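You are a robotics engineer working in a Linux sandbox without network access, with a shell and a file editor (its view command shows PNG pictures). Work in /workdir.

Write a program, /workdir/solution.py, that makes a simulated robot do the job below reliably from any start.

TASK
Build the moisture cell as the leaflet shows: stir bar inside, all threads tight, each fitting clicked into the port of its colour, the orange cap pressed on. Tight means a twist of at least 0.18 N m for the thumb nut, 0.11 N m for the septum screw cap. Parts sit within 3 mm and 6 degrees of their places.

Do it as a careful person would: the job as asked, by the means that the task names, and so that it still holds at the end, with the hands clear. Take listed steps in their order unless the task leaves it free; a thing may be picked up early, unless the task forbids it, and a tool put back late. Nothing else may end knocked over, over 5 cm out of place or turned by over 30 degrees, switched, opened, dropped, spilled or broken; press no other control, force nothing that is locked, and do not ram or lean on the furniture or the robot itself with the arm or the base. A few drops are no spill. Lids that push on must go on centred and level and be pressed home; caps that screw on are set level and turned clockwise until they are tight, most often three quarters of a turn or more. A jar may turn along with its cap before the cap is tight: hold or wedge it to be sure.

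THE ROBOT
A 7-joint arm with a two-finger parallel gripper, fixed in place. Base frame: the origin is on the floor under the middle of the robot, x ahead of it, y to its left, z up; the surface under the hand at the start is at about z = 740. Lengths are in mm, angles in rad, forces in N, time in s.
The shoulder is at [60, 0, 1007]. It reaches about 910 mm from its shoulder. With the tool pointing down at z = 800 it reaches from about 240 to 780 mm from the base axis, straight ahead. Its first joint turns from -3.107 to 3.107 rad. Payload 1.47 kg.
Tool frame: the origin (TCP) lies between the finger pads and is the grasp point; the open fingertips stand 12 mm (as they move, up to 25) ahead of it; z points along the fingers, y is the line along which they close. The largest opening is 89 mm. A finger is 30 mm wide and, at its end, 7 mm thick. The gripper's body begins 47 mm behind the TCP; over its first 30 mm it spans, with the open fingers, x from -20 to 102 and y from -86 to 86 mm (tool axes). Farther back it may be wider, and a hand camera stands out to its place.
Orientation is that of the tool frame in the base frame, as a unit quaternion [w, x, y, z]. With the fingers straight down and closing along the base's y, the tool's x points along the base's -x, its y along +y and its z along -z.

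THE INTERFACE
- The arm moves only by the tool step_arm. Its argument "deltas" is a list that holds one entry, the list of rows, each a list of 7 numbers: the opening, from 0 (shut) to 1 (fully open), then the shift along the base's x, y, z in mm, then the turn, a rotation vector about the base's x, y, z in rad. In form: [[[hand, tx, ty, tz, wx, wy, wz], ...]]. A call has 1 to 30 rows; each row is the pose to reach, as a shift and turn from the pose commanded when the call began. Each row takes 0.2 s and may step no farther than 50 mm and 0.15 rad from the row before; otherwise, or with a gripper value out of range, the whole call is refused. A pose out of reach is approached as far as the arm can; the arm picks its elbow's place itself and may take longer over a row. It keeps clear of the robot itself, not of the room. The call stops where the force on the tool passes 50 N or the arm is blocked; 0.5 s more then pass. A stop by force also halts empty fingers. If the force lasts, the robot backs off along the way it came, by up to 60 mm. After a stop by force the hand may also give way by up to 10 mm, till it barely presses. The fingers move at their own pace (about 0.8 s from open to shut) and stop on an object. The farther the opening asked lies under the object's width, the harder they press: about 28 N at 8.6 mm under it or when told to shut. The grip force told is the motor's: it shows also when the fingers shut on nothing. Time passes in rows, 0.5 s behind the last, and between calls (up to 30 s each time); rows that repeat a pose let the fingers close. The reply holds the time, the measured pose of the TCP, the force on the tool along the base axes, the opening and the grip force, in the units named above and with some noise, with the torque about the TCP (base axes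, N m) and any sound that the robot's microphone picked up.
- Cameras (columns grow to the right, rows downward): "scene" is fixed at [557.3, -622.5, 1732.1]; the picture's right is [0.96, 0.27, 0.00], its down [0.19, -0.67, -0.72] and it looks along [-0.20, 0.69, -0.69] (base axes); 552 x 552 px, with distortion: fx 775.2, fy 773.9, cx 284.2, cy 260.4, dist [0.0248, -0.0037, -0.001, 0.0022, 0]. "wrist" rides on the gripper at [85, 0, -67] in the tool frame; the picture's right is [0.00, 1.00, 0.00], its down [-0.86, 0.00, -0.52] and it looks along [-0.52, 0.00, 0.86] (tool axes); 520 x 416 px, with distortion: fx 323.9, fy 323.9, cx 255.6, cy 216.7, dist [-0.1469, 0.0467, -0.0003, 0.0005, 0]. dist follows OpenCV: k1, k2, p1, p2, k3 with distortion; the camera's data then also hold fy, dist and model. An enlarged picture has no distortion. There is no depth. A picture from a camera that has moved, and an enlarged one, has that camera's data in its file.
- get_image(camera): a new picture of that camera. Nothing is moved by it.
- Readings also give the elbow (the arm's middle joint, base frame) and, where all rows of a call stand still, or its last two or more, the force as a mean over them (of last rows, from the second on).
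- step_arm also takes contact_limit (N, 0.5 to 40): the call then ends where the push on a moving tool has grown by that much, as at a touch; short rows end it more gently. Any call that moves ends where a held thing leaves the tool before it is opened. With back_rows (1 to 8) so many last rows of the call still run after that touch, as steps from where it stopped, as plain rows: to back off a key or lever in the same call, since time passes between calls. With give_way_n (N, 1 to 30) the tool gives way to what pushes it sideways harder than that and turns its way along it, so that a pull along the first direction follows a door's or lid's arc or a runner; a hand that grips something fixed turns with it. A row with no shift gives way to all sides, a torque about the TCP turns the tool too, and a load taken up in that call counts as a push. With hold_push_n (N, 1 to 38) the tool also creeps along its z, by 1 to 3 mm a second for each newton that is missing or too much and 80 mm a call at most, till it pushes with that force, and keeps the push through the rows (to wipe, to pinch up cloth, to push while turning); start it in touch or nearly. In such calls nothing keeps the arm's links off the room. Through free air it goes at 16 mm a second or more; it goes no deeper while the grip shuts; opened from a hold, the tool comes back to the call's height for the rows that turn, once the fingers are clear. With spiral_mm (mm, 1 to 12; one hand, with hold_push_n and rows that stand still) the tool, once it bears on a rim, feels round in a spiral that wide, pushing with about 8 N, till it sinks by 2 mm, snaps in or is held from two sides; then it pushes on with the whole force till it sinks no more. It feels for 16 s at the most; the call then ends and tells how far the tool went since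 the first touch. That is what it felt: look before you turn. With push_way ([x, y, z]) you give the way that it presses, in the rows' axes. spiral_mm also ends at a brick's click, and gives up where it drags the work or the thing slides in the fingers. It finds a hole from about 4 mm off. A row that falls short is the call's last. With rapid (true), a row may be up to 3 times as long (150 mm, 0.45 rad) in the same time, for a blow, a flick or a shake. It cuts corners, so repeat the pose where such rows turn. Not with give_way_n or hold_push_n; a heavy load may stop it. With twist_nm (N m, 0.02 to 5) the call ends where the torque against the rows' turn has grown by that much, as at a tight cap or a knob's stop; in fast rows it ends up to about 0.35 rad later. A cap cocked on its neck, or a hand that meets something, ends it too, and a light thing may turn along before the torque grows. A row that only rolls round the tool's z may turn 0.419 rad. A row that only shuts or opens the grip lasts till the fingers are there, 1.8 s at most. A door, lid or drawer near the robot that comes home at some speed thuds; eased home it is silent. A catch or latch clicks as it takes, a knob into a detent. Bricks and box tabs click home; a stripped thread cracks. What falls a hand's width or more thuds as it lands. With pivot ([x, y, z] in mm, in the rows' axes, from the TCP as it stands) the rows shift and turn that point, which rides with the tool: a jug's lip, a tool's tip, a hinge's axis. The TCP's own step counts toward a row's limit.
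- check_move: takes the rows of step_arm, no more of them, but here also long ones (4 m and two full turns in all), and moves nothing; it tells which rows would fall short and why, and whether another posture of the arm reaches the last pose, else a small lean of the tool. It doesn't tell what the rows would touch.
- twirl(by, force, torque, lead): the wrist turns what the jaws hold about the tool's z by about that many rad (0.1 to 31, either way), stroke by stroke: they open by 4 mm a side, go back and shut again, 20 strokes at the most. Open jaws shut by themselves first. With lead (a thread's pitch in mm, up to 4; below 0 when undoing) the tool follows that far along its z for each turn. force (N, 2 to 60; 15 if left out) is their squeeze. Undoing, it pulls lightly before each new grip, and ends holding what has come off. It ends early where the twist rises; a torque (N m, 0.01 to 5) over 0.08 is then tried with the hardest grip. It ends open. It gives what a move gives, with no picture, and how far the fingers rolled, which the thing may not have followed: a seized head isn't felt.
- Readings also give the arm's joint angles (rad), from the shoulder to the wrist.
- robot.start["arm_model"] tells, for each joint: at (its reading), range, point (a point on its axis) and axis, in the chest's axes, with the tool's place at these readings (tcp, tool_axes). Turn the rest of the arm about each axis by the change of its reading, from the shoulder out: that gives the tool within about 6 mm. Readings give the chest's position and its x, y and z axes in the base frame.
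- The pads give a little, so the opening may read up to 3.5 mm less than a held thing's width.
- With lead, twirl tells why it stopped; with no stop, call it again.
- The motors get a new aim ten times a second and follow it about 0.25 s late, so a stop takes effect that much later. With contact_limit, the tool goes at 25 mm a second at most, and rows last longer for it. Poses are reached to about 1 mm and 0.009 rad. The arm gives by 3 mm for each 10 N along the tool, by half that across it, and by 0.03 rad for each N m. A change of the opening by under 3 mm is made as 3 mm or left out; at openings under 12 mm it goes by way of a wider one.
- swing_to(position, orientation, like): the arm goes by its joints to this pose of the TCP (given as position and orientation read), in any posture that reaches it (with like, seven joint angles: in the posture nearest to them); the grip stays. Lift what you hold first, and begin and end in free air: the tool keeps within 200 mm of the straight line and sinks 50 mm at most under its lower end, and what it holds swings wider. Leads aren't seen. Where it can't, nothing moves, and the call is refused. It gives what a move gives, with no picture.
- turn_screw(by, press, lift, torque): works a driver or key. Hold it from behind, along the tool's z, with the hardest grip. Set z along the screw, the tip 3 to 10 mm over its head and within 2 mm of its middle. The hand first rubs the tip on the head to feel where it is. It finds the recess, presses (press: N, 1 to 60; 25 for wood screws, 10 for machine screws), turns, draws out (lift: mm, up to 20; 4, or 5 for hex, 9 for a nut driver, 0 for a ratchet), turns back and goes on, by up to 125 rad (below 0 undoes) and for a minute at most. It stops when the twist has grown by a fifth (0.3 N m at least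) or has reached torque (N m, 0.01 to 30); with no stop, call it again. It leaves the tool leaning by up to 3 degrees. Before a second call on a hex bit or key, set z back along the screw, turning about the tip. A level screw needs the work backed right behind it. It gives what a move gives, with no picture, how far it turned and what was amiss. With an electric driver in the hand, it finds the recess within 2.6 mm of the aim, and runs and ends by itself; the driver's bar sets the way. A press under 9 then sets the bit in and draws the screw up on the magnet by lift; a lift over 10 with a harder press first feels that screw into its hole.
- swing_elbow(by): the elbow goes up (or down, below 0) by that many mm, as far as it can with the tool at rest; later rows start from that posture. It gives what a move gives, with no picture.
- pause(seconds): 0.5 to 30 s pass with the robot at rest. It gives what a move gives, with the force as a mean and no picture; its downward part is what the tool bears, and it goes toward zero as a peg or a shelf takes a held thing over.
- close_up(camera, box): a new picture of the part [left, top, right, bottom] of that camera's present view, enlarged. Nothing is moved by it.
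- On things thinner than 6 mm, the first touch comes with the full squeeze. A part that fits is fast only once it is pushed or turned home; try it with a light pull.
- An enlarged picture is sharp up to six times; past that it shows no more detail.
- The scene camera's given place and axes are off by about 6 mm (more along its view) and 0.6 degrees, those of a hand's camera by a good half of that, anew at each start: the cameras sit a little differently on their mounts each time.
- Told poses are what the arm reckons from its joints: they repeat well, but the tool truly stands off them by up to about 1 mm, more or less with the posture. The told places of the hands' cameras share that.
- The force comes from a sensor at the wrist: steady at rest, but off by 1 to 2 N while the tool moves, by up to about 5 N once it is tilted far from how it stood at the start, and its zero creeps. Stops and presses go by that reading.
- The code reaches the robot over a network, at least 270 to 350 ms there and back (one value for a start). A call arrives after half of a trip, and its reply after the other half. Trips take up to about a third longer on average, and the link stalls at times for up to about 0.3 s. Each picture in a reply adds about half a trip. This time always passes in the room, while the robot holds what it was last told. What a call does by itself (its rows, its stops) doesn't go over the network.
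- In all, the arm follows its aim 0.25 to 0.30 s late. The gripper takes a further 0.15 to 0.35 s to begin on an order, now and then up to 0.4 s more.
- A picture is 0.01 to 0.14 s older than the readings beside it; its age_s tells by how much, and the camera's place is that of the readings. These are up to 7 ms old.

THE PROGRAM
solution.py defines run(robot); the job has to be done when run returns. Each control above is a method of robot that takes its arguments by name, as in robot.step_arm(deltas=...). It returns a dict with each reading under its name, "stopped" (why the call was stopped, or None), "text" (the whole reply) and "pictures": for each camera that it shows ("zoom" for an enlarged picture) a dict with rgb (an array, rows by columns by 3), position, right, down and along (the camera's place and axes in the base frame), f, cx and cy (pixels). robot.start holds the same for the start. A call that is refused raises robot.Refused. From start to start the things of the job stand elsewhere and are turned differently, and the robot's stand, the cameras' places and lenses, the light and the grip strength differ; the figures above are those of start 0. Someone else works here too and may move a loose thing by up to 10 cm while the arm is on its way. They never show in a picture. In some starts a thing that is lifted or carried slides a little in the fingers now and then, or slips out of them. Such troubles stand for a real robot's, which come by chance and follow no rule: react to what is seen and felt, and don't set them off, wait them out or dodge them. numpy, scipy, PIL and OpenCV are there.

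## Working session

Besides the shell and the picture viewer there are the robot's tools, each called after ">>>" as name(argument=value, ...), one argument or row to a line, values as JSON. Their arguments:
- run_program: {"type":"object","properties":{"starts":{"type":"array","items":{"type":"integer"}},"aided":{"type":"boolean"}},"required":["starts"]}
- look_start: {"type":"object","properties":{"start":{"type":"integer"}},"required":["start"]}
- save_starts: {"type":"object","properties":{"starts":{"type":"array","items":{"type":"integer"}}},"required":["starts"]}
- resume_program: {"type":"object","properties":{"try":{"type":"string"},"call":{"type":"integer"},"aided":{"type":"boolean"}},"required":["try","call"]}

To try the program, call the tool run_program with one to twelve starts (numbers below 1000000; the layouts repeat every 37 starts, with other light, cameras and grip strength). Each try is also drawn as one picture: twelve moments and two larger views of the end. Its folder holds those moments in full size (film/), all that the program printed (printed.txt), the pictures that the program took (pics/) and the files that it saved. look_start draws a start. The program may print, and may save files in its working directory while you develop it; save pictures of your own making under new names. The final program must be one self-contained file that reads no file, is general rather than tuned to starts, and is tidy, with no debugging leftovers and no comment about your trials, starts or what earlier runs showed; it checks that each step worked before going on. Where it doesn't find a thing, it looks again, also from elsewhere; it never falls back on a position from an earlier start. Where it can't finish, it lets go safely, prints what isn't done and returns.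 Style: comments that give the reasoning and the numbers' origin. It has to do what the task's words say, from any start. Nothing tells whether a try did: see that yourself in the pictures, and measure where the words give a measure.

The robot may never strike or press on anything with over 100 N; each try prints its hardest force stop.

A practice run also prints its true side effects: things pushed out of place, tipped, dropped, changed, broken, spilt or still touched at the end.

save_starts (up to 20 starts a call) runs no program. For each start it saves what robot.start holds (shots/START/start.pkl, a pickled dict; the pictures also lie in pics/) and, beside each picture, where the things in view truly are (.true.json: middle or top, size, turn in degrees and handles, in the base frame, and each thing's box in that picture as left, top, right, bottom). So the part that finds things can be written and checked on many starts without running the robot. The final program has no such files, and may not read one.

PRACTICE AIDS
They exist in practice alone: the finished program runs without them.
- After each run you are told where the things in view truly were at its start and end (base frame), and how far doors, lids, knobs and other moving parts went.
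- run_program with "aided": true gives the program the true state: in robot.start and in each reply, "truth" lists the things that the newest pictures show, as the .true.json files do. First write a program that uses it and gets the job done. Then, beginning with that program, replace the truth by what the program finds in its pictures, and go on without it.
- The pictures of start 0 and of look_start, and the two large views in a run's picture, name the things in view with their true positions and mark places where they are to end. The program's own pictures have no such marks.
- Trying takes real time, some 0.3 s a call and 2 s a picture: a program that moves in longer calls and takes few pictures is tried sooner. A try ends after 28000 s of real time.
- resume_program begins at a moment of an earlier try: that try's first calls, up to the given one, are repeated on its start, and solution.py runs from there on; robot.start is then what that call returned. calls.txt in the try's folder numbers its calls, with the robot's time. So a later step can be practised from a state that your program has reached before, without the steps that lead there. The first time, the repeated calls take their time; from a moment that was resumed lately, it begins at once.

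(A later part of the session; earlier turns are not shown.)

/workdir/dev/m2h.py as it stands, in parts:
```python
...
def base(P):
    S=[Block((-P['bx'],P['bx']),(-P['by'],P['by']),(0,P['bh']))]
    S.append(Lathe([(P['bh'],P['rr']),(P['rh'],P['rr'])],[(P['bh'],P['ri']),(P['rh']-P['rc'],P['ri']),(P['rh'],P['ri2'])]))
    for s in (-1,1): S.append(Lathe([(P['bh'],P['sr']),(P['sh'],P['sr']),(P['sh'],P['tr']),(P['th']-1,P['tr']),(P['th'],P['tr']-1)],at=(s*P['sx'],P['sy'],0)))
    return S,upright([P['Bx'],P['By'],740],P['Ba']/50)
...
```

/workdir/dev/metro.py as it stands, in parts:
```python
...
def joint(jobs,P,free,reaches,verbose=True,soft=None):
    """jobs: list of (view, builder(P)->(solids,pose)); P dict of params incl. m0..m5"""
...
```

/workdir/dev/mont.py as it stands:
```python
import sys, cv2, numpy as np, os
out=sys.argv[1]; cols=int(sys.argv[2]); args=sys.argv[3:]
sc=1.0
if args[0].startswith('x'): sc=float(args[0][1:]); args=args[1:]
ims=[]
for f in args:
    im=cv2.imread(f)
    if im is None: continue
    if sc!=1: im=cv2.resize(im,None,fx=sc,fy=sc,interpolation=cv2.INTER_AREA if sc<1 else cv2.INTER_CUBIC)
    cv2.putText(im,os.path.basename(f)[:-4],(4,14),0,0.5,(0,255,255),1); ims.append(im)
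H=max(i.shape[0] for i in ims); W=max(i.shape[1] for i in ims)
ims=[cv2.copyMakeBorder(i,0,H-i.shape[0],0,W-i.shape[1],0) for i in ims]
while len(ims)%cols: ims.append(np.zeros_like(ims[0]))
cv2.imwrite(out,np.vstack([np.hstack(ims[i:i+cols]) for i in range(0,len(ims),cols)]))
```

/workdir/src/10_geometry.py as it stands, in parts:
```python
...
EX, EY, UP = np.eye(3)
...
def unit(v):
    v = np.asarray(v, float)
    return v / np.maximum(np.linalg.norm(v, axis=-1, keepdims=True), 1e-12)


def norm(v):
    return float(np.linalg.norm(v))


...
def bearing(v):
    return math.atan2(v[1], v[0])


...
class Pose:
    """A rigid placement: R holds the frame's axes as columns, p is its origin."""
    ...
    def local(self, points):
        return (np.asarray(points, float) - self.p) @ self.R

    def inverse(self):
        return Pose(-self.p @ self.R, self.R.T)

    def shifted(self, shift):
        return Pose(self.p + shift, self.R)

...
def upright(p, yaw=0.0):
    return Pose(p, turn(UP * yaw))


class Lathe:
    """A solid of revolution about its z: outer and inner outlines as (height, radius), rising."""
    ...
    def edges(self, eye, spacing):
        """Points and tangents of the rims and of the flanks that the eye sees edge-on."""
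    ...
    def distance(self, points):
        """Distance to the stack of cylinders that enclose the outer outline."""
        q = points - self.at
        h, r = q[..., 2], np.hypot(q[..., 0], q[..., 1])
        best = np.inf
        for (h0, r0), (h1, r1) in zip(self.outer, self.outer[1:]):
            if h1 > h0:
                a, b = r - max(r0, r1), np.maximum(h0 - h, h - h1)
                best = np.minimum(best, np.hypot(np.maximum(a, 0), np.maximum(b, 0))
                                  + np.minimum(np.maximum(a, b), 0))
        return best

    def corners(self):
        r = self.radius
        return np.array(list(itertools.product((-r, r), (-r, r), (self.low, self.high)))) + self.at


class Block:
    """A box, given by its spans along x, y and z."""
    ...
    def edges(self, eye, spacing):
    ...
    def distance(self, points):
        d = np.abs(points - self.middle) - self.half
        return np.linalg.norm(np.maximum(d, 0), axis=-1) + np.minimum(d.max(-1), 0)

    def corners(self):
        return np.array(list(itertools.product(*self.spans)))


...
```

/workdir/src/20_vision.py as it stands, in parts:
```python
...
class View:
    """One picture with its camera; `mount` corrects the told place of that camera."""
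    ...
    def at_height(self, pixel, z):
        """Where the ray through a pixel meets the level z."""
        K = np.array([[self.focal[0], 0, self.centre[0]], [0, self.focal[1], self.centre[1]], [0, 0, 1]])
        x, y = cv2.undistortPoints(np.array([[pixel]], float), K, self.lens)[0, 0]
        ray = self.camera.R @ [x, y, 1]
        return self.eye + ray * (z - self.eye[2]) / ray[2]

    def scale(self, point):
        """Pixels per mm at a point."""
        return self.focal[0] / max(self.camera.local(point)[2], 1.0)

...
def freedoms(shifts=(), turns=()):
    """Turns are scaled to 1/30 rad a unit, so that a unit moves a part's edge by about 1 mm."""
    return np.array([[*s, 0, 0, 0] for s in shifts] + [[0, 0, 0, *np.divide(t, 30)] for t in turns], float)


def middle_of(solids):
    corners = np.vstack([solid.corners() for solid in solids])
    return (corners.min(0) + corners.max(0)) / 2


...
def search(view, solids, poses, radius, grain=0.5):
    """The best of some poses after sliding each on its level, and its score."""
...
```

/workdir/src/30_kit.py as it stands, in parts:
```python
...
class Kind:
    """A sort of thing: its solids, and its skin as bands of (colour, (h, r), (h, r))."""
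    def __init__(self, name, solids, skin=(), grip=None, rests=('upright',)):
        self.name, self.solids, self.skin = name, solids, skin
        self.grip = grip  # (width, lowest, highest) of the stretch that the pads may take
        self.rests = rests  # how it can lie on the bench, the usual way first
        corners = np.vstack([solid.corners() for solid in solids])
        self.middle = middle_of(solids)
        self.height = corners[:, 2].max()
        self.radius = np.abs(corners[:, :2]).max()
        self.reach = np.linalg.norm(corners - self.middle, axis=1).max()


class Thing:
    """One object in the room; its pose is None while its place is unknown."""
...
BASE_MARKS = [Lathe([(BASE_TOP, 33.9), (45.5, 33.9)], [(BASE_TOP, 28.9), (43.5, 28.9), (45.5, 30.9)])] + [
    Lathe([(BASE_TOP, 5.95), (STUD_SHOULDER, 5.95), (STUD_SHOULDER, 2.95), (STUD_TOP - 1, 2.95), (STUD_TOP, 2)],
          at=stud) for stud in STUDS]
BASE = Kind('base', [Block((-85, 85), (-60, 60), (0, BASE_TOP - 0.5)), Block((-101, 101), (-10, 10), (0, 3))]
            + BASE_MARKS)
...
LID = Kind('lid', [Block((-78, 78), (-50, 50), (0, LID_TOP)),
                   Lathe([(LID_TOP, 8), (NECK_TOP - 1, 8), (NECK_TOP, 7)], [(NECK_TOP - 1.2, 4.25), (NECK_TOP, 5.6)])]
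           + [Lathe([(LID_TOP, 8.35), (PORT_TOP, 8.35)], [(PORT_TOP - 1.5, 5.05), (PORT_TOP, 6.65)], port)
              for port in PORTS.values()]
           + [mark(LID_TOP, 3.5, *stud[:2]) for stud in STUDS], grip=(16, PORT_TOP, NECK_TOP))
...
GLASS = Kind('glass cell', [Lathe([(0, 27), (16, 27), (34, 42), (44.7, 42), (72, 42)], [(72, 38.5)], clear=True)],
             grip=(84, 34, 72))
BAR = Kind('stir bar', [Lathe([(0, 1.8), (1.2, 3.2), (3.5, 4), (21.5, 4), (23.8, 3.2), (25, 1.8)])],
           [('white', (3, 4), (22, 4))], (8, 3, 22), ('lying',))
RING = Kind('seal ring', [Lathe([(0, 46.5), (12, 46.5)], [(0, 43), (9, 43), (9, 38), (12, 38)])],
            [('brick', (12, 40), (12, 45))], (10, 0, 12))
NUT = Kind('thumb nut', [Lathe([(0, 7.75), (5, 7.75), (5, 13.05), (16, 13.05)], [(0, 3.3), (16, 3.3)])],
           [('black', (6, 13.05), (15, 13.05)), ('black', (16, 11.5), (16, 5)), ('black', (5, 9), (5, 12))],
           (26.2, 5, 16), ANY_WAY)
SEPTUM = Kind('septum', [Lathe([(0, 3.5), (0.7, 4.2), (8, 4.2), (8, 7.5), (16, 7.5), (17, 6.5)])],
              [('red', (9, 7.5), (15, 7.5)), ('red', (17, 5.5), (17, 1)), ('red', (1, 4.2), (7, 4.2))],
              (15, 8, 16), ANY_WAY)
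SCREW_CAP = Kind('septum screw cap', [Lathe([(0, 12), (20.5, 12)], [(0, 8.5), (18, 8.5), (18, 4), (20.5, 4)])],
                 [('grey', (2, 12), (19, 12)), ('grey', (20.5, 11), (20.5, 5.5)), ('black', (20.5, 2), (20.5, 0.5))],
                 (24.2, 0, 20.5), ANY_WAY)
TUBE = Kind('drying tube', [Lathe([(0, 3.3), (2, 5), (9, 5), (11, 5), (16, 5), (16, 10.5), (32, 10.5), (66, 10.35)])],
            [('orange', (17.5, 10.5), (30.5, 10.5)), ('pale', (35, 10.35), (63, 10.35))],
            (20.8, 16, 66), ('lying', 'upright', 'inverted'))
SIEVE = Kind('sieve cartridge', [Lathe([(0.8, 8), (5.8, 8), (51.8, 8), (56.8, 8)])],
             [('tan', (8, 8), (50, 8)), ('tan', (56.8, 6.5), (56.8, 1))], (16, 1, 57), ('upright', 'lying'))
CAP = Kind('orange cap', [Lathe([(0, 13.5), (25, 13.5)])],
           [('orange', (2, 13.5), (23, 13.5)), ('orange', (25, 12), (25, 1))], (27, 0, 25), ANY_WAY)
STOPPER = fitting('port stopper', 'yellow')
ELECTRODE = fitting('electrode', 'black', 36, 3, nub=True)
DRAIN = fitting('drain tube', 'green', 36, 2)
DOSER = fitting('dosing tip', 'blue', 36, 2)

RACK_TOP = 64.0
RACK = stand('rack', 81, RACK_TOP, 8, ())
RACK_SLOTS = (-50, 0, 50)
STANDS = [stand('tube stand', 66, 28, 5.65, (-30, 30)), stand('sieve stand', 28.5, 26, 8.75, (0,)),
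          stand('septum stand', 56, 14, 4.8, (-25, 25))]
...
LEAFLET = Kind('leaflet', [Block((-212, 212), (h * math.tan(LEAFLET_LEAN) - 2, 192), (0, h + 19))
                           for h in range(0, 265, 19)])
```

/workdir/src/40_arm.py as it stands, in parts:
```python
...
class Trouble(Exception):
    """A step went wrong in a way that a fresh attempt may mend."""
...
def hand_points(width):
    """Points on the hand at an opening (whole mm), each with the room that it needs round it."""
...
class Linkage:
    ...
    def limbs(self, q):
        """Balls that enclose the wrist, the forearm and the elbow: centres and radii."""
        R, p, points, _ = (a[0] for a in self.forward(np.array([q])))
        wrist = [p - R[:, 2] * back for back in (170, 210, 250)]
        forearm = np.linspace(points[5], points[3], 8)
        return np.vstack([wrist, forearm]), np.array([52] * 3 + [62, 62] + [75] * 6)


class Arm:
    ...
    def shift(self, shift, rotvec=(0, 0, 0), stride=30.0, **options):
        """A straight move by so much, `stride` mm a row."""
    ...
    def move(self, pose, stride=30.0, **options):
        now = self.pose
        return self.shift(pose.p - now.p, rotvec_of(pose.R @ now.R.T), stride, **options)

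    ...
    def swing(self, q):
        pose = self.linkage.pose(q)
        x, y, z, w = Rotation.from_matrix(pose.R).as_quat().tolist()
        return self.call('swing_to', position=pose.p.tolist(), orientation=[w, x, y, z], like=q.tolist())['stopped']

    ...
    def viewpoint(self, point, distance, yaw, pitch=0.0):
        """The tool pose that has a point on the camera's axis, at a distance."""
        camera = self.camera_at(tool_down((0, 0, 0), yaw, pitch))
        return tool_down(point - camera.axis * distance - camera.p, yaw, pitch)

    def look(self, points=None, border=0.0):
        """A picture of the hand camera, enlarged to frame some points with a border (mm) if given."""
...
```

```bash
cd /workdir && cat dev/x_lib.py dev/e3.py; python -c "
import json
d=json.load(open('shots/0/pics/000_scene.true.json'))
print(d.keys())
for t in d['things']: print(t)
"; ls runs/*; ls pics v
```

```text
import numpy as np, pickle, time, os, math
import cv2
LOG=open('log.txt','w',buffering=1)
def log(*a): print(*a,file=LOG)
from scipy.spatial.transform import Rotation as Rot
np.set_printoptions(precision=2, suppress=True, linewidth=200)
def quatR(q): return Rot.from_quat([q[1],q[2],q[3],q[0]]).as_matrix()
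def down(psi, tilt=0.0):
    x=np.array([np.cos(psi),np.sin(psi),0]); z=np.array([0,0,-1.0]); y=np.cross(z,x)
    return np.column_stack([x,y,z])@Rot.from_rotvec([0,tilt,0]).as_matrix()
class X:
    def __init__(s,robot):
        s.r=robot; s.last=robot.start; s.hand=s.last['width']/89.0; s.n=0
        if s.hand>0.97: s.hand=1.0
    @property
    def p(s): return np.array(s.last['position'],float)
    @property
    def R(s): return quatR(s.last['orientation'])
    def call(s,name,**k):
        t=time.time()
        r=getattr(s.r,name)(**k)
        if 'position' in r: s.last=r
        s.n+=1
        return r
    def show(s,tag=''):
        r=s.last
        log(s.n,tag,'t',r['t'],'p',r['position'],'F',r['wrist_force'],'T',r['torque'],'w',r['width'],r['grip_force'],'q',r['joint angles'],r['stopped'])
    def go(s,p=None,R=None,hand=None,step=45,astep=0.14,hold=0,**k):
        p=s.p if p is None else np.array(p,float); R=s.R if R is None else R
        if hand is not None: s.hand=hand
        for it in range(5):
            d=p-s.p; w=Rot.from_matrix(R@s.R.T).as_rotvec()
            n=max(1,math.ceil(np.linalg.norm(d)/step),math.ceil(np.linalg.norm(w)/astep))
            m=min(n,30-hold)
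            rows=[[s.hand,*(d*i/n),*(w*i/n)] for i in range(1,m+1)]
            rows+= [rows[-1]]*hold
            r=s.call('step_arm',deltas=[[list(map(float,x)) for x in rows]],**k)
            if m==n or r['stopped']: break
        return r
    def grip(s,mm):
        s.hand=mm/89.0
        return s.call('step_arm',deltas=[[[s.hand,0,0,0,0,0,0]]*2])
    def pic(s,name,cam='wrist',box=None):
        r=s.call('get_image',camera=cam) if box is None else s.call('close_up',camera=cam,box=[float(b) for b in box])
        P=list(r['pictures'].values())[0]
        P=dict(P); P['tp']=s.p; P['tR']=s.R; P['q']=s.last['joint angles']; P['width']=s.last['width']; P['truth']=r.get('truth')
        pickle.dump(P,open(name+'.pkl','wb')); cv2.imwrite(name+'.png',P['rgb'][...,::-1])
        return P
    def zoom(s,name,X,rad,cam='wrist'):
        if cam=='wrist':
            c=s.p+s.R@np.array([85,0,-67.]); A=np.array([[0,1,0],[-.8566,0,-.516],[-.516,0,.8566]])@s.R.T
            P=s.r.start['pictures'].get('wrist') or dict(f=323.9,cx=255.6,cy=216.7,dist=[-0.1469,0.0467,0,0,0])
        else:
            P=s.scene; c=P['position']; A=np.array([P['right'],P['down'],P['along']])
        v=A@(np.array(X)-c); x=v[:2]/v[2]; r2=x@x; k=P['dist']; x=x*(1+k[0]*r2+k[1]*r2*r2)
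        u=P['f']*x+[P['cx'],P['cy']]; h=P['f']*rad/v[2]
        W,H=(520,416) if cam=='wrist' else (552,552)
        return s.pic(name,cam,[max(0,u[0]-h),max(0,u[1]-h*H/W),min(W,u[0]+h),min(H,u[1]+h*H/W)])
    def view(s,X,psi,dist,tilt=0.0):
        R=down(psi,tilt); al=R@np.array([-.516,0,.8566]); c=np.array(X)-al*dist
        return s.go(c-R@np.array([85,0,-67.]),R)
def run(robot):
    a=X(robot); a.scene=robot.start['pictures']['scene']
    try: log(os.getcwd(), os.listdir('/workdir')[:5])
    except Exception as e: log(e)
    a.grip(89)
    B=np.array([372.2,373.4,740.]); ex=np.array([.707,-.707,0]); ey=np.array([.707,.707,0]); az=0.87
    def cam(C,psi,tilt):
        R=down(psi,tilt); a.go(C-R@np.array([85,0,-67.]),R)
    a.go([250,300,1100],down(az,0.54))
    for i,x in enumerate((-300,0,300)):
        C=B+ex*x-ey*20+[0,0,450]; cam(C,np.pi/4,0.54); a.show('survey')
        a.pic('s%d'%i)
    for n,c,rad in (('rack',[615,280,780],120),('long',[500,130,760],100),('small',[400,105,760],60)):
        for j,(dp,t) in enumerate(((0.9,0.2),(2.0,-0.2))):
            a.view(c,np.arctan2(c[1],c[0]-60)+dp,380,t); a.zoom(n+str(j),c,rad)
    a.view([129,497,750],2.6,330); a.zoom('flat0',[129,497,750],90)
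    a.view([129,497,750],1.0,330); a.zoom('flat1',[129,497,750],90)
    a.go([330,-60,950],down(-1.9)); a.show()
    a.zoom('g0',a.p+[0,0,50],110,'scene')
    a.grip(16); a.zoom('g1',a.p+[0,0,50],110,'scene')
    a.go([330,-60,950],down(0.27)); a.zoom('g2',a.p+[0,0,70],140,'scene')
    a.go([520,-100,800],down(0.27)); a.show('hover')
    def raw(d,n=1,**k):
        r=a.call('step_arm',deltas=[[[a.hand,*[float(x) for x in d],0,0,0]]*n],**k); log(d,r['t'],r['position'],r['wrist_force'],r['stopped']); return r
    for d in ([0,0,0],[0,0,0],[.3,0,0],[.3,0,0],[.3,0,0],[-.3,0,0],[-.3,0,0],[-.3,0,0],[0,1,0],[0,1,0],[0,-1,0],[0,-1,0],[0,0,-1],[0,0,1],[10,0,0],[-10,0,0],[0,0,-25]): raw(d)
    r=raw([0,0,-15],contact_limit=3); log(r['text'])
    raw([0,0,0],3); raw([0,0,0],3); raw([0,0,1],3); raw([0,0,1],3); raw([0,0,5],3)
    r=raw([0,0,0],12,hold_push_n=10); log(r['text'])
    raw([0,0,0],3); raw([0,0,40])
    a.go([520,-100,950])
    r=robot.check_move(deltas=[[[1,0,0,0,0,0,0],[1,100,0,0,0,0,1],[1,400,0,-100,0,0,1]]]); log(r)
    r=robot.check_move(deltas=[[[1,-100,0,0,0,0,2],[1,-100,0,0,0,0,4]]]); log(r['text'])
    r=robot.check_move(deltas=[[[1,-100,0,0,0,0,0]]]); log(r['text'])
    r=a.call('swing_to',position=[400,200,1050],orientation=[0,0.7071,0.7071,0],like=[0.5,0,0,1.8,0,1.3,-1]); log(r['text'])
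dict_keys(['time_s', 'things'])
{'name': 'glass cell', 'centre': [275.0, 526.0, 776.0], 'size': [84.0, 84.0, 72.0], 'yaw': 127.0, 'tilt': 0, 'foot_top_z': [740.0, 812.0], 'box': [281, 164, 324, 214]}
{'name': 'cell stir bar', 'centre': [179.0, 551.0, 744.0], 'size': [8.0, 8.0, 25.0], 'yaw': -128.0, 'tilt': 90, 'foot_top_z': [738.0, 750.0], 'box': [255, 185, 264, 192]}
{'name': 'seal ring', 'centre': [132.0, 706.0, 746.0], 'size': [93.0, 93.0, 12.0], 'yaw': -159.0, 'tilt': 0, 'foot_top_z': [740.0, 752.0], 'box': [238, 127, 281, 156]}
{'name': 'cell lid', 'centre': [218.0, 284.0, 754.0], 'size': [156.0, 100.0, 28.0], 'yaw': -63.0, 'tilt': 0, 'foot_top_z': [740.0, 768.0], 'box': [203, 247, 272, 319]}
{'name': 'septum', 'centre': [116.0, 377.0, 748.0], 'size': [15.0, 15.0, 17.0], 'yaw': -105.0, 'tilt': 0, 'foot_top_z': [740.0, 757.0], 'box': [196, 231, 205, 241]}
{'name': 'sieve cartridge', 'centre': [505.0, 352.0, 769.0], 'size': [16.0, 16.0, 58.0], 'yaw': -48.0, 'tilt': 0, 'foot_top_z': [740.0, 798.0], 'box': [397, 263, 410, 292]}
{'name': 'thumb nut', 'centre': [340.0, 176.0, 748.0], 'size': [26.0, 26.0, 16.0], 'yaw': 20.0, 'tilt': 0, 'foot_top_z': [740.0, 756.0], 'box': [277, 330, 294, 346]}
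{'name': 'thumb nut', 'centre': [244.0, 425.0, 748.0], 'size': [26.0, 26.0, 16.0], 'yaw': -157.0, 'tilt': 0, 'foot_top_z': [740.0, 756.0], 'box': [265, 225, 280, 238]}
{'name': 'septum screw cap', 'centre': [36.0, 594.0, 750.0], 'size': [24.0, 24.0, 20.0], 'yaw': 139.0, 'tilt': 0, 'foot_top_z': [740.0, 761.0], 'box': [195, 155, 207, 169]}
{'name': 'platinum electrode', 'centre': [589.0, 323.0, 798.0], 'size': [16.0, 16.0, 92.0], 'yaw': -58.0, 'tilt': 0, 'foot_top_z': [752.0, 844.0], 'box': [446, 265, 460, 306]}
{'name': 'dosing tip', 'centre': [642.0, 238.0, 795.0], 'size': [16.0, 16.0, 86.0], 'yaw': -58.0, 'tilt': 0, 'foot_top_z': [752.0, 838.0], 'box': [472, 310, 489, 349]}
{'name': 'drain tube', 'centre': [615.0, 280.0, 795.0], 'size': [16.0, 16.0, 86.0], 'yaw': -58.0, 'tilt': 0, 'foot_top_z': [752.0, 838.0], 'box': [459, 288, 474, 327]}
{'name': 'port stopper', 'centre': [358.0, 251.0, 748.0], 'size': [16.0, 16.0, 50.0], 'yaw': -73.0, 'tilt': 90, 'foot_top_z': [740.0, 756.0], 'box': [302, 296, 312, 322]}
{'name': 'drying tube', 'centre': [493.0, -2.0, 750.0], 'size': [21.0, 21.0, 66.0], 'yaw': 42.0, 'tilt': 90, 'foot_top_z': [740.0, 761.0], 'box': [330, 439, 374, 465]}
{'name': 'drying tube cap', 'centre': [419.0, 204.0, 753.0], 'size': [27.0, 27.0, 25.0], 'yaw': 132.0, 'tilt': 0, 'foot_top_z': [740.0, 765.0], 'box': [328, 324, 345, 346]}
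{'name': 'septum stand', 'centre': [129.0, 497.0, 747.0], 'size': [112.0, 56.0, 14.0], 'yaw': -45.0, 'tilt': 0, 'foot_top_z': [740.0, 754.0], 'box': [204, 179, 253, 222]}
runs/002_start0:
calls.txt
film
film.png
pics
printed.txt
solution.py

runs/003_start0:
base.pkl
base.png
basez.pkl
basez.png
calls.txt
cell_lid.pkl
cell_lid.png
cell_stir_bar.pkl
cell_stir_bar.png
closed16.pkl
closed16.png
drain_tube.pkl
drain_tube.png
drying_tube.pkl
drying_tube.png
drying_tube_cap.pkl
drying_tube_cap.png
film
film.png
glass_cell.pkl
glass_cell.png
grip0.pkl
grip0.png
grip1.pkl
grip1.png
grip2.pkl
grip2.png
grip3.pkl
grip3.png
grip4.pkl
grip4.png
grip5.pkl
grip5.png
pics
port_stopper.pkl
port_stopper.png
printed.txt
seal_ring.pkl
seal_ring.png
septum.pkl
septum.png
septum_screw_cap.pkl
septum_screw_cap.png
sieve_cartridge.pkl
sieve_cartridge.png
solution.py
thumb_nut.pkl
thumb_nut.png

runs/004_start0:
b0.pkl
b0.png
b1.pkl
b1.png
b2.pkl
b2.png
b3.pkl
b3.png
b4.pkl
b4.png
b5.pkl
b5.png
b6.pkl
b6.png
b7.pkl
b7.png
br0.pkl
br0.png
br1.pkl
br1.png
br2.pkl
br2.png
br3.pkl
br3.png
br4.pkl
br4.png
br5.pkl
br5.png
br6.pkl
br6.png
br7.pkl
br7.png
calls.txt
drain_tube.pkl
drain_tube.png
drying_tube_cap.pkl
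drying_tube_cap.png
film
film.png
glass_cell.pkl
glass_cell.png
l0.pkl
l0.png
l1.pkl
l1.png
l2.pkl
l2.png
l3.pkl
l3.png
l4.pkl
l4.png
log.txt
lp0.pkl
lp0.png
lp1.pkl
lp1.png
lp2.pkl
lp2.png
lp3.pkl
lp3.png
lp4.pkl
lp4.png
pics
printed.txt
septum.pkl
septum.png
septum_screw_cap.pkl
septum_screw_cap.png
sieve_cartridge.pkl
sieve_cartridge.png
solution.py
thumb_nut.pkl
thumb_nut.png

runs/005_start0:
calls.txt
film
film.png
flat0.pkl
flat0.png
flat1.pkl
flat1.png
g0.pkl
g0.png
g1.pkl
g1.png
g2.pkl
g2.png
log.txt
long0.pkl
long0.png
long1.pkl
long1.png
pics
printed.txt
rack0.pkl
rack0.png
rack1.pkl
rack1.png
s0.pkl
s0.png
s1.pkl
s1.png
s2.pkl
s2.png
small0.pkl
small0.png
small1.pkl
small1.png
solution.py
pics:

v:
a.png
b.png
c.png
leaf.png
sc0.png
sc12.png
sc18.png
sc6.png
```

View /workdir/start0/pics/000_scene.png

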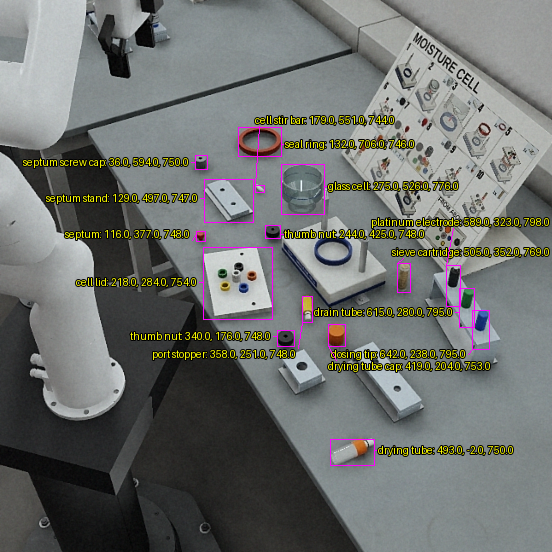

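```bash
cd /workdir && python dev/mont.py v/a.png 3 runs/005_start0/s0.png runs/005_start0/s1.png runs/005_start0/s2.png runs/005_start0/g0.png runs/005_start0/g1.png runs/005_start0/g2.png
```

```text
(no output)
```

View /workdir/v/a.png

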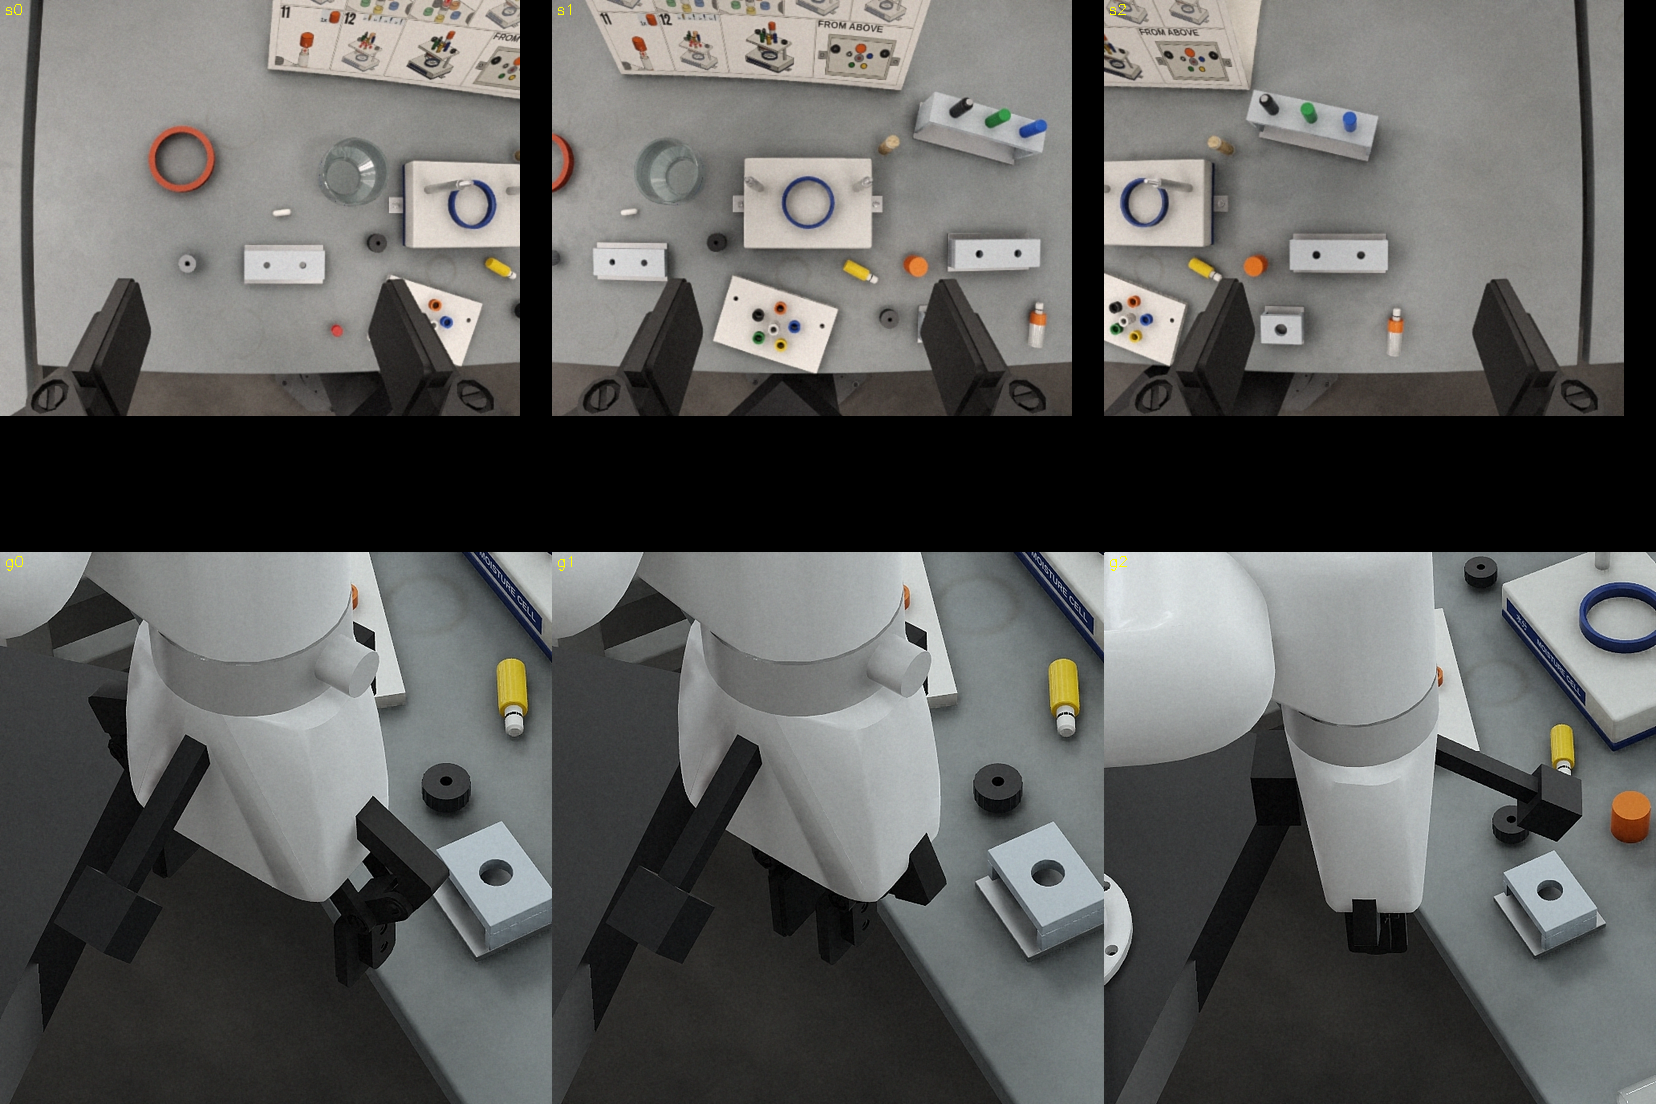

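View /workdir/v/leaf.png

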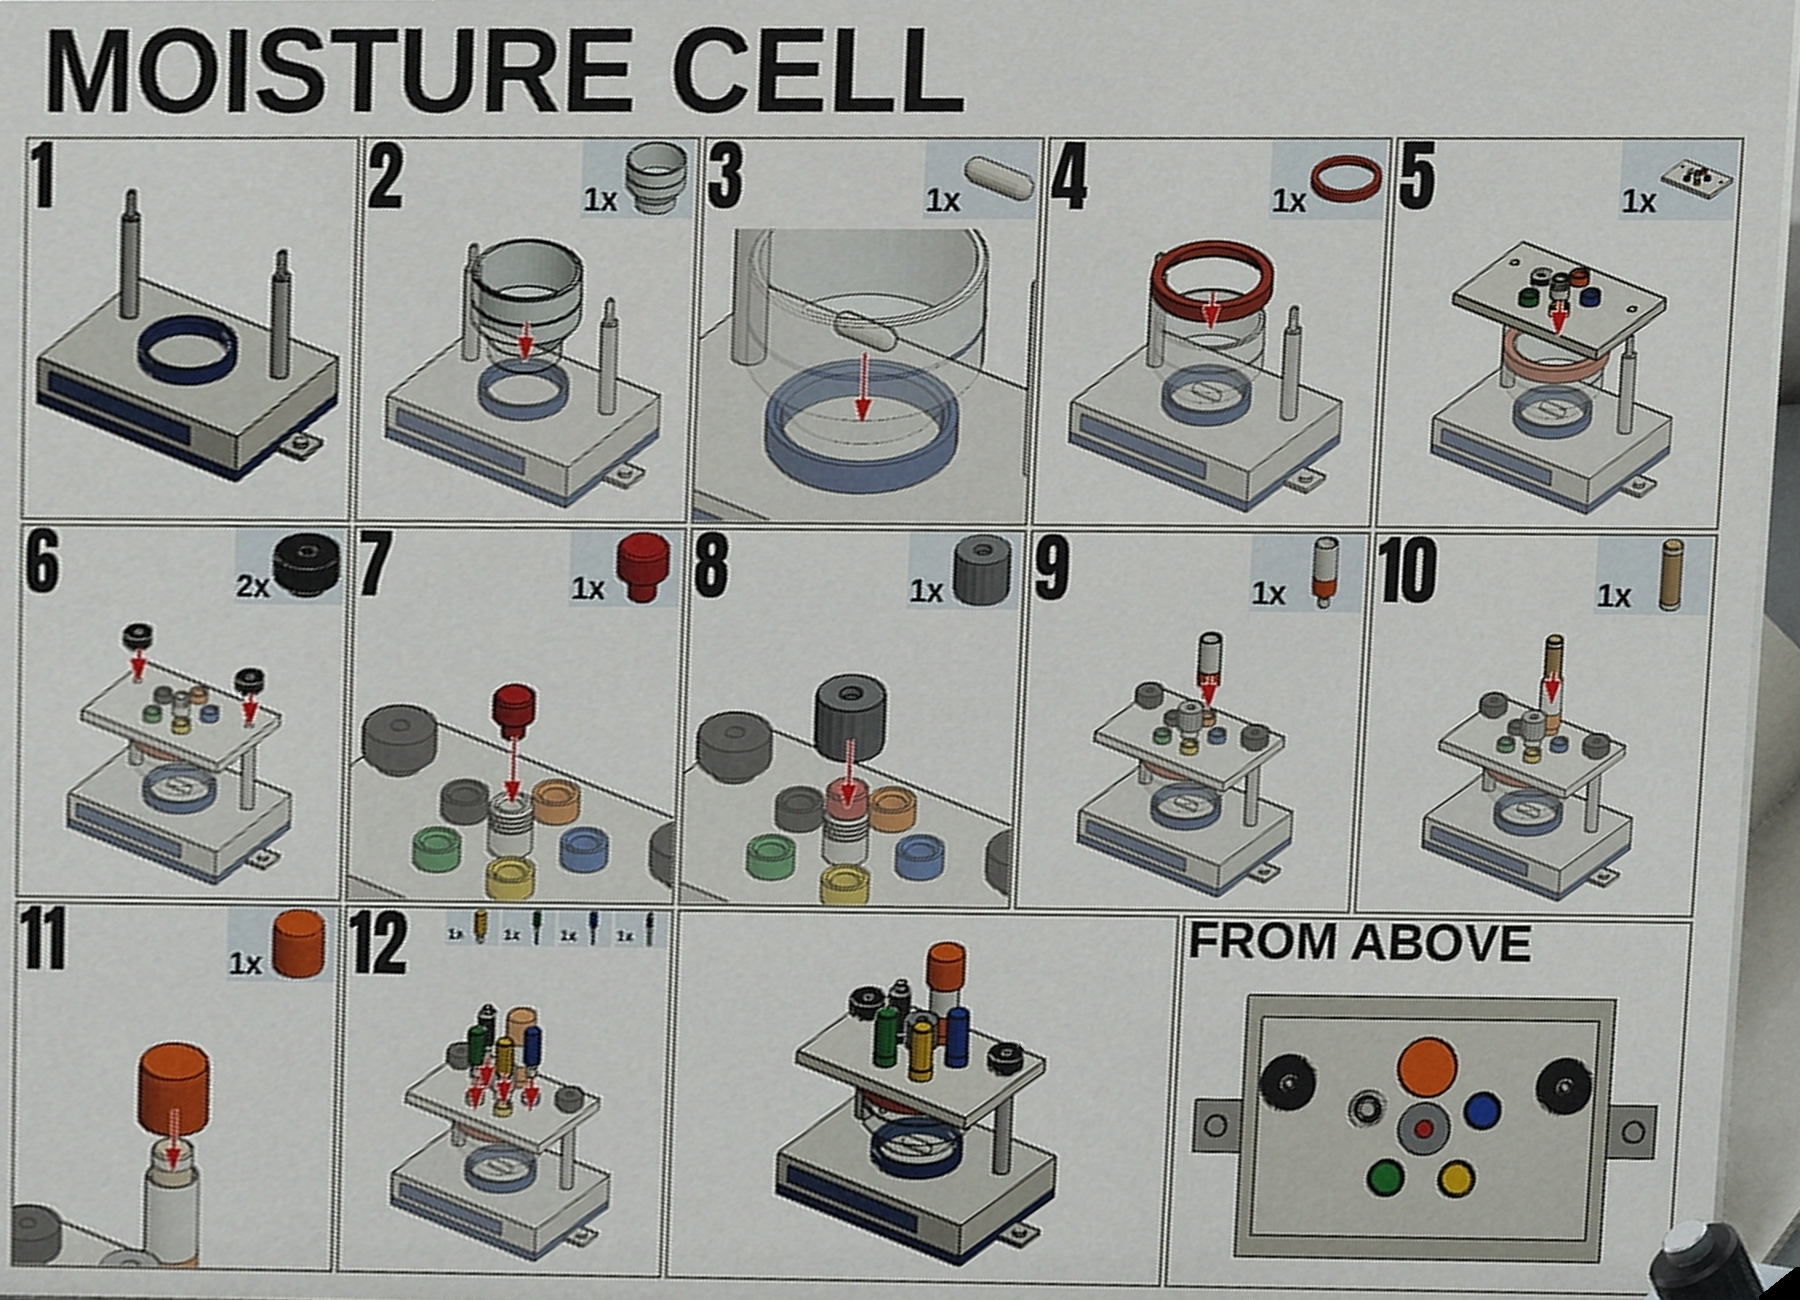

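```bash
cd /workdir && cat > src/50_bench.py <<'EOF'


# ---------------------------------------------------------------- the bench and moving over it

BENCH_LEVEL = 740.0


@functools.cache
def husk(kind):
    """Points on the outside of a part, for keeping it clear of other things while it is carried."""
    return np.vstack([solid.edges(np.array([1e4, 0, 0]), 6)[0] for solid in kind.solids])


class Bench:
    """What is known to stand where."""

    def __init__(self, shoulder):
        self.level = BENCH_LEVEL
        self.base, self.leaflet, self.rack = Thing(BASE), Thing(LEAFLET), Thing(RACK)
        self.stands = [Thing(kind) for kind in STANDS]
        self.parts = [Thing(kind) for kind in PARTS]
        self.column = Thing(Kind('robot', [Lathe([(-400, 100), (80, 100)])]), Pose(shoulder))

    def things(self):
        every = [self.base, self.leaflet, self.rack, self.column, *self.stands, *self.parts]
        return [thing for thing in every if thing.pose is not None]

    def part(self, kind):
        return next(thing for thing in self.parts if thing.kind is kind)

    def room(self, points, need, skip=(), enough=40.0):
        """The least gap between balls (centres, radii) and all things but those to skip, up to `enough`."""
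        need = np.broadcast_to(need, len(points))
        least = enough
        for thing in self.things():
            if thing in skip:
                continue
            own = thing.pose.local(points)
            near = thing.kind.hull.distance(own) - need < least
            for solid in thing.kind.solids if near.any() else ():
                least = min(least, np.min(solid.distance(own[near]) - need[near]))
        return float(least)

    def screens(self, eye, point, radius, skip=()):
        """The things that may hide a ball from the eye."""
        line = np.linspace(eye, point, 24)
        return [(thing.kind.solids, thing.pose) for thing in self.things() if thing not in skip
                and thing.kind.hull.distance(thing.pose.local(line)).min() < radius + 10]


class Pilot:
    """Takes the hand, and what it carries, from place to place without touching anything."""

    def __init__(self, arm, bench):
        self.arm, self.bench, self.linkage = arm, bench, arm.linkage
        self.carried, self.seat = None, None  # the thing in the hand, and its pose in tool axes

    def gap(self, tool, q=None):
        """The least gap between the arm, with its load, and the bench or anything on it."""
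        points, need = hand_points(round(self.arm.width))
        if self.carried:
            load = self.seat(husk(self.carried.kind))
            points, need = np.vstack([points, load]), np.concatenate([need, np.zeros(len(load))])
        points = tool(points)
        gap = min(self.bench.room(points, need, (self.carried,)), np.min(points[:, 2] - need) - self.bench.level)
        return gap if q is None else min(gap, self.limb_gap(q))

    def limb_gap(self, q):
        points, need = self.linkage.limbs(q)
        return min(self.bench.room(points, need, (self.carried, self.bench.column)),
                   np.min(points[:, 2] - need) - self.bench.level)

    def clear_way(self, a, b, margin):
        """Whether the straight way between two postures keeps a margin (mm) all along."""
        # No point of the hand moves by more than these many mm for each radian of a joint.
        length = np.abs(b - a) @ [800, 800, 500, 600, 250, 280, 130]
        return all(self.gap(self.linkage.pose(q), q) >= margin
                   for q in np.linspace(a, b, math.ceil(length / 45) + 2))

    def raised(self, q, lift):
        """The posture with the tool lifted, and drawn in if it is far out; None if there is none."""
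        tool = self.linkage.pose(q)
        inward = unit((self.linkage.shoulder - tool.p) * [1, 1, 0])
        postures, awkward = self.linkage.inverse([tool.shifted(UP * lift + inward * pull) for pull in (0, 50, 110)], q)
        return next((posture for posture, cost in zip(postures, awkward) if cost < np.inf), None)

    def headroom(self, tool, margin):
        """How far the tool has to rise to have a margin all round."""
        return next((lift for lift in range(0, 200, 15) if self.gap(tool.shifted(UP * lift)) >= margin), 0)

    def travel(self, goal, posture=None):
        """Rises straight up till it is clear, swings over, and sinks straight down to the goal."""
        arm = self.arm
        if posture is None:
            (posture,), (awkward,) = self.linkage.inverse([goal])
            if awkward == np.inf:
                raise Trouble('a pose is out of reach')
        lift = self.headroom(arm.pose, 24)
        if lift and arm.shift(UP * lift):
            raise Trouble('the hand met something on its way up')
        drop = self.headroom(goal, 24)
        start, end = arm.posture, self.raised(posture, drop) if drop else posture
        for a, b in itertools.pairwise(self.route(start, posture if end is None else end)):
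            # Short swings stay near the way that was checked.
            count = math.ceil(np.max(np.abs(b - a) / [0.9, 0.8, 1.0, 1.0, 1.5, 1.2, 3.2]))
            for q in np.linspace(a, b, count + 1)[1:]:
                if arm.swing(q):
                    raise Trouble('the arm was stopped on its way')
        if norm(goal.p - arm.pose.p) > 2 and arm.move(goal):
            raise Trouble('the hand met something on its way down')

    def route(self, start, end):
        """Postures from start to end between which the arm can swing freely."""
        margin = min(20, *(self.gap(self.linkage.pose(q), q) - 3 for q in (start, end)))
        lifts = (0, 70, 140, 240)
        lifted = functools.cache(lambda k, lift: self.raised((start, end)[k], lift))
        for first, last in sorted(itertools.product(lifts, lifts), key=sum):
            stops = [start] + [lifted(k, lift) for k, lift in enumerate((first, last)) if lift] + [end]
            if all(q is not None for q in stops) and all(
                    self.clear_way(a, b, margin) for a, b in itertools.pairwise(stops)):
                return stops
        raise Trouble('no clear way was found')

    def view_from(self, poses):
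        """Goes to the first of some tool poses that is in easy reach and clear; tells if there was one."""
        for pose, q, awkward in zip(poses, *self.linkage.inverse(poses)):
            if awkward < 3 and self.gap(pose, q) > 15:
                self.travel(pose, q)
                return True
        return False
EOF
python - <<'EOF'
import re
p='/workdir/src/30_kit.py'; s=open(p).read()
s=s.replace("""        self.middle = middle_of(solids)
""","""        self.hull = Block(*zip(corners.min(0), corners.max(0)))
        self.middle = self.hull.middle
""")
s=s.replace("""
RACK_TOP = 64.0""","""PARTS = [GLASS, BAR, RING, LID, NUT, NUT, SEPTUM, SCREW_CAP, TUBE, SIEVE, CAP, STOPPER, DRAIN, DOSER, ELECTRODE]

RACK_TOP = 64.0""")
open(p,'w').write(s)
p='/workdir/src/10_geometry.py'; s=open(p).read()
s=s.replace("""        best = np.inf
""","""        best = np.full(h.shape, np.inf)
""")
open(p,'w').write(s)
EOF
cat > dev/build.py <<'EOF'
import sys, glob
out=''.join(open(f).read() for f in sorted(glob.glob('/workdir/src/*.py')))
for f in sys.argv[1:]: out+='\n\n'+open('/workdir/dev/'+f+'.py').read()
open('/workdir/solution.py','w').write(out)
print(len(out.splitlines()),'lines')
EOF
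cat > dev/hook.py <<'EOF'
# ---- development hooks
import pickle, time, os, traceback
np.set_printoptions(precision=2, suppress=True, linewidth=220)
LOG=open('log.txt','w',buffering=1)
def log(*a): print(*a,file=LOG)
DEV={'n':0,'pics':0,'truth':None,'t0':time.time()}
_call=Arm.call
def _logged(self, control, **k):
    DEV['n']+=1
    t=time.time()
    try: r=_call(self,control,**k)
    except Trouble as e:
        log(DEV['n'],control,'REFUSED',e); raise
    if r.get('truth'): DEV['truth']=r['truth']
    if control in('get_image','close_up'):
        P=dict(list(r['pictures'].values())[0]); P['width']=self.width; P['truth']=r.get('truth'); P['q']=self.reading['joint angles']
        pickle.dump(P,open('p%03d.pkl'%DEV['n'],'wb'))
        log(DEV['n'],control,k,'%.1fs'%(time.time()-t))
    elif 'position' in r:
        a={x:y for x,y in k.items() if x not in('deltas','position','orientation','like')}
        if 'deltas' in k: a=(len(k['deltas'][0]),np.array(k['deltas'][0][-1]),a)
        extra=[l for l in r['text'].splitlines() if l.split(':')[0] not in ('t','position','orientation','wrist_force','mean force','torque','width','grip_force','joint angles','elbow','chest position','chest axes',"joints allow a turn about the tool's z of")]
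        log(DEV['n'],control,a,'t',r['t'],'p',r['position'],'F',r.get('mean force',r['wrist_force']),'T',r['torque'],'w',r['width'],r['grip_force'],*(['q',r['joint angles'],'dq %.2f'%np.abs(np.array(k['like'])-r['joint angles']).max()] if 'like' in k else []),*extra,'%.1fs'%(time.time()-t))
    return r
Arm.call=_logged
EOF
cat > dev/c1.py <<'EOF'
def run(robot):
    arm=Arm(robot); bench=Bench(arm.linkage.shoulder); pilot=Pilot(arm,bench)
    pickle.dump(robot.start,open('start.pkl','wb'))
    v=View(robot.start['pictures']['scene'])
    rgb=cv2.GaussianBlur(v.rgb,(0,0),0.7); g=rgb/np.median(rgb.reshape(-1,3),0)
    blue=((g[...,2]>1.45*g[...,0])&(g[...,2]>1.25*g[...,1])).astype(np.uint8)
    n,lab,st,ce=cv2.connectedComponentsWithStats(cv2.dilate(blue,np.ones((3,3))))
    best=(None,0)
    for k in range(1,n):
        p=v.at_height(ce[k],780); size=max(st[k,2:4])/v.scale(p)
        if 50<size<100:
            r=search(v,BASE.solids,[upright([p[0],p[1],740],a) for a in np.radians(np.arange(0,360,5))],8)
            if r[1]>best[1]:best=r
    B,q=fit([v],BASE.solids,best[0],freedoms([EX,EY],[UP]),(5,3,2))
    log('base',B.p,B.yaw,best[1],q)
    bench.base.pose=B; bench.leaflet.pose=B*upright([-25,195,0],-0.12)
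    xs=[-300,0,300]
    if norm(B([300,0,0])-arm.pose.p)<norm(B([-300,0,0])-arm.pose.p): xs=xs[::-1]
    for x in xs:
        ok=pilot.view_from([arm.viewpoint(B([x,y,0]),450,B.yaw+math.pi/2,pitch) for y,pitch in((-20,0.54),(-20,0.7),(-50,0.7))])
        log('survey',x,ok); arm.look()
    az=bearing(B.p-arm.linkage.shoulder)
    marks=B(np.vstack([s.corners() for s in BASE_MARKS]))
    for d,pitch in ((0,0.9),(0,0),(1.5,0),(2.6,0.3),(1.5,0.8),(-1.5,-0.2),(-2.6,0.1),(-1.5,0.8)):
        ok=pilot.view_from([arm.viewpoint(B([0,10,75]),dist,az+d,pitch) for dist in (215,250,290)])
        log('calib',d,pitch,ok)
        if ok: arm.look(marks,15)
EOF
python dev/build.py hook c1
```

```text
952 lines
```

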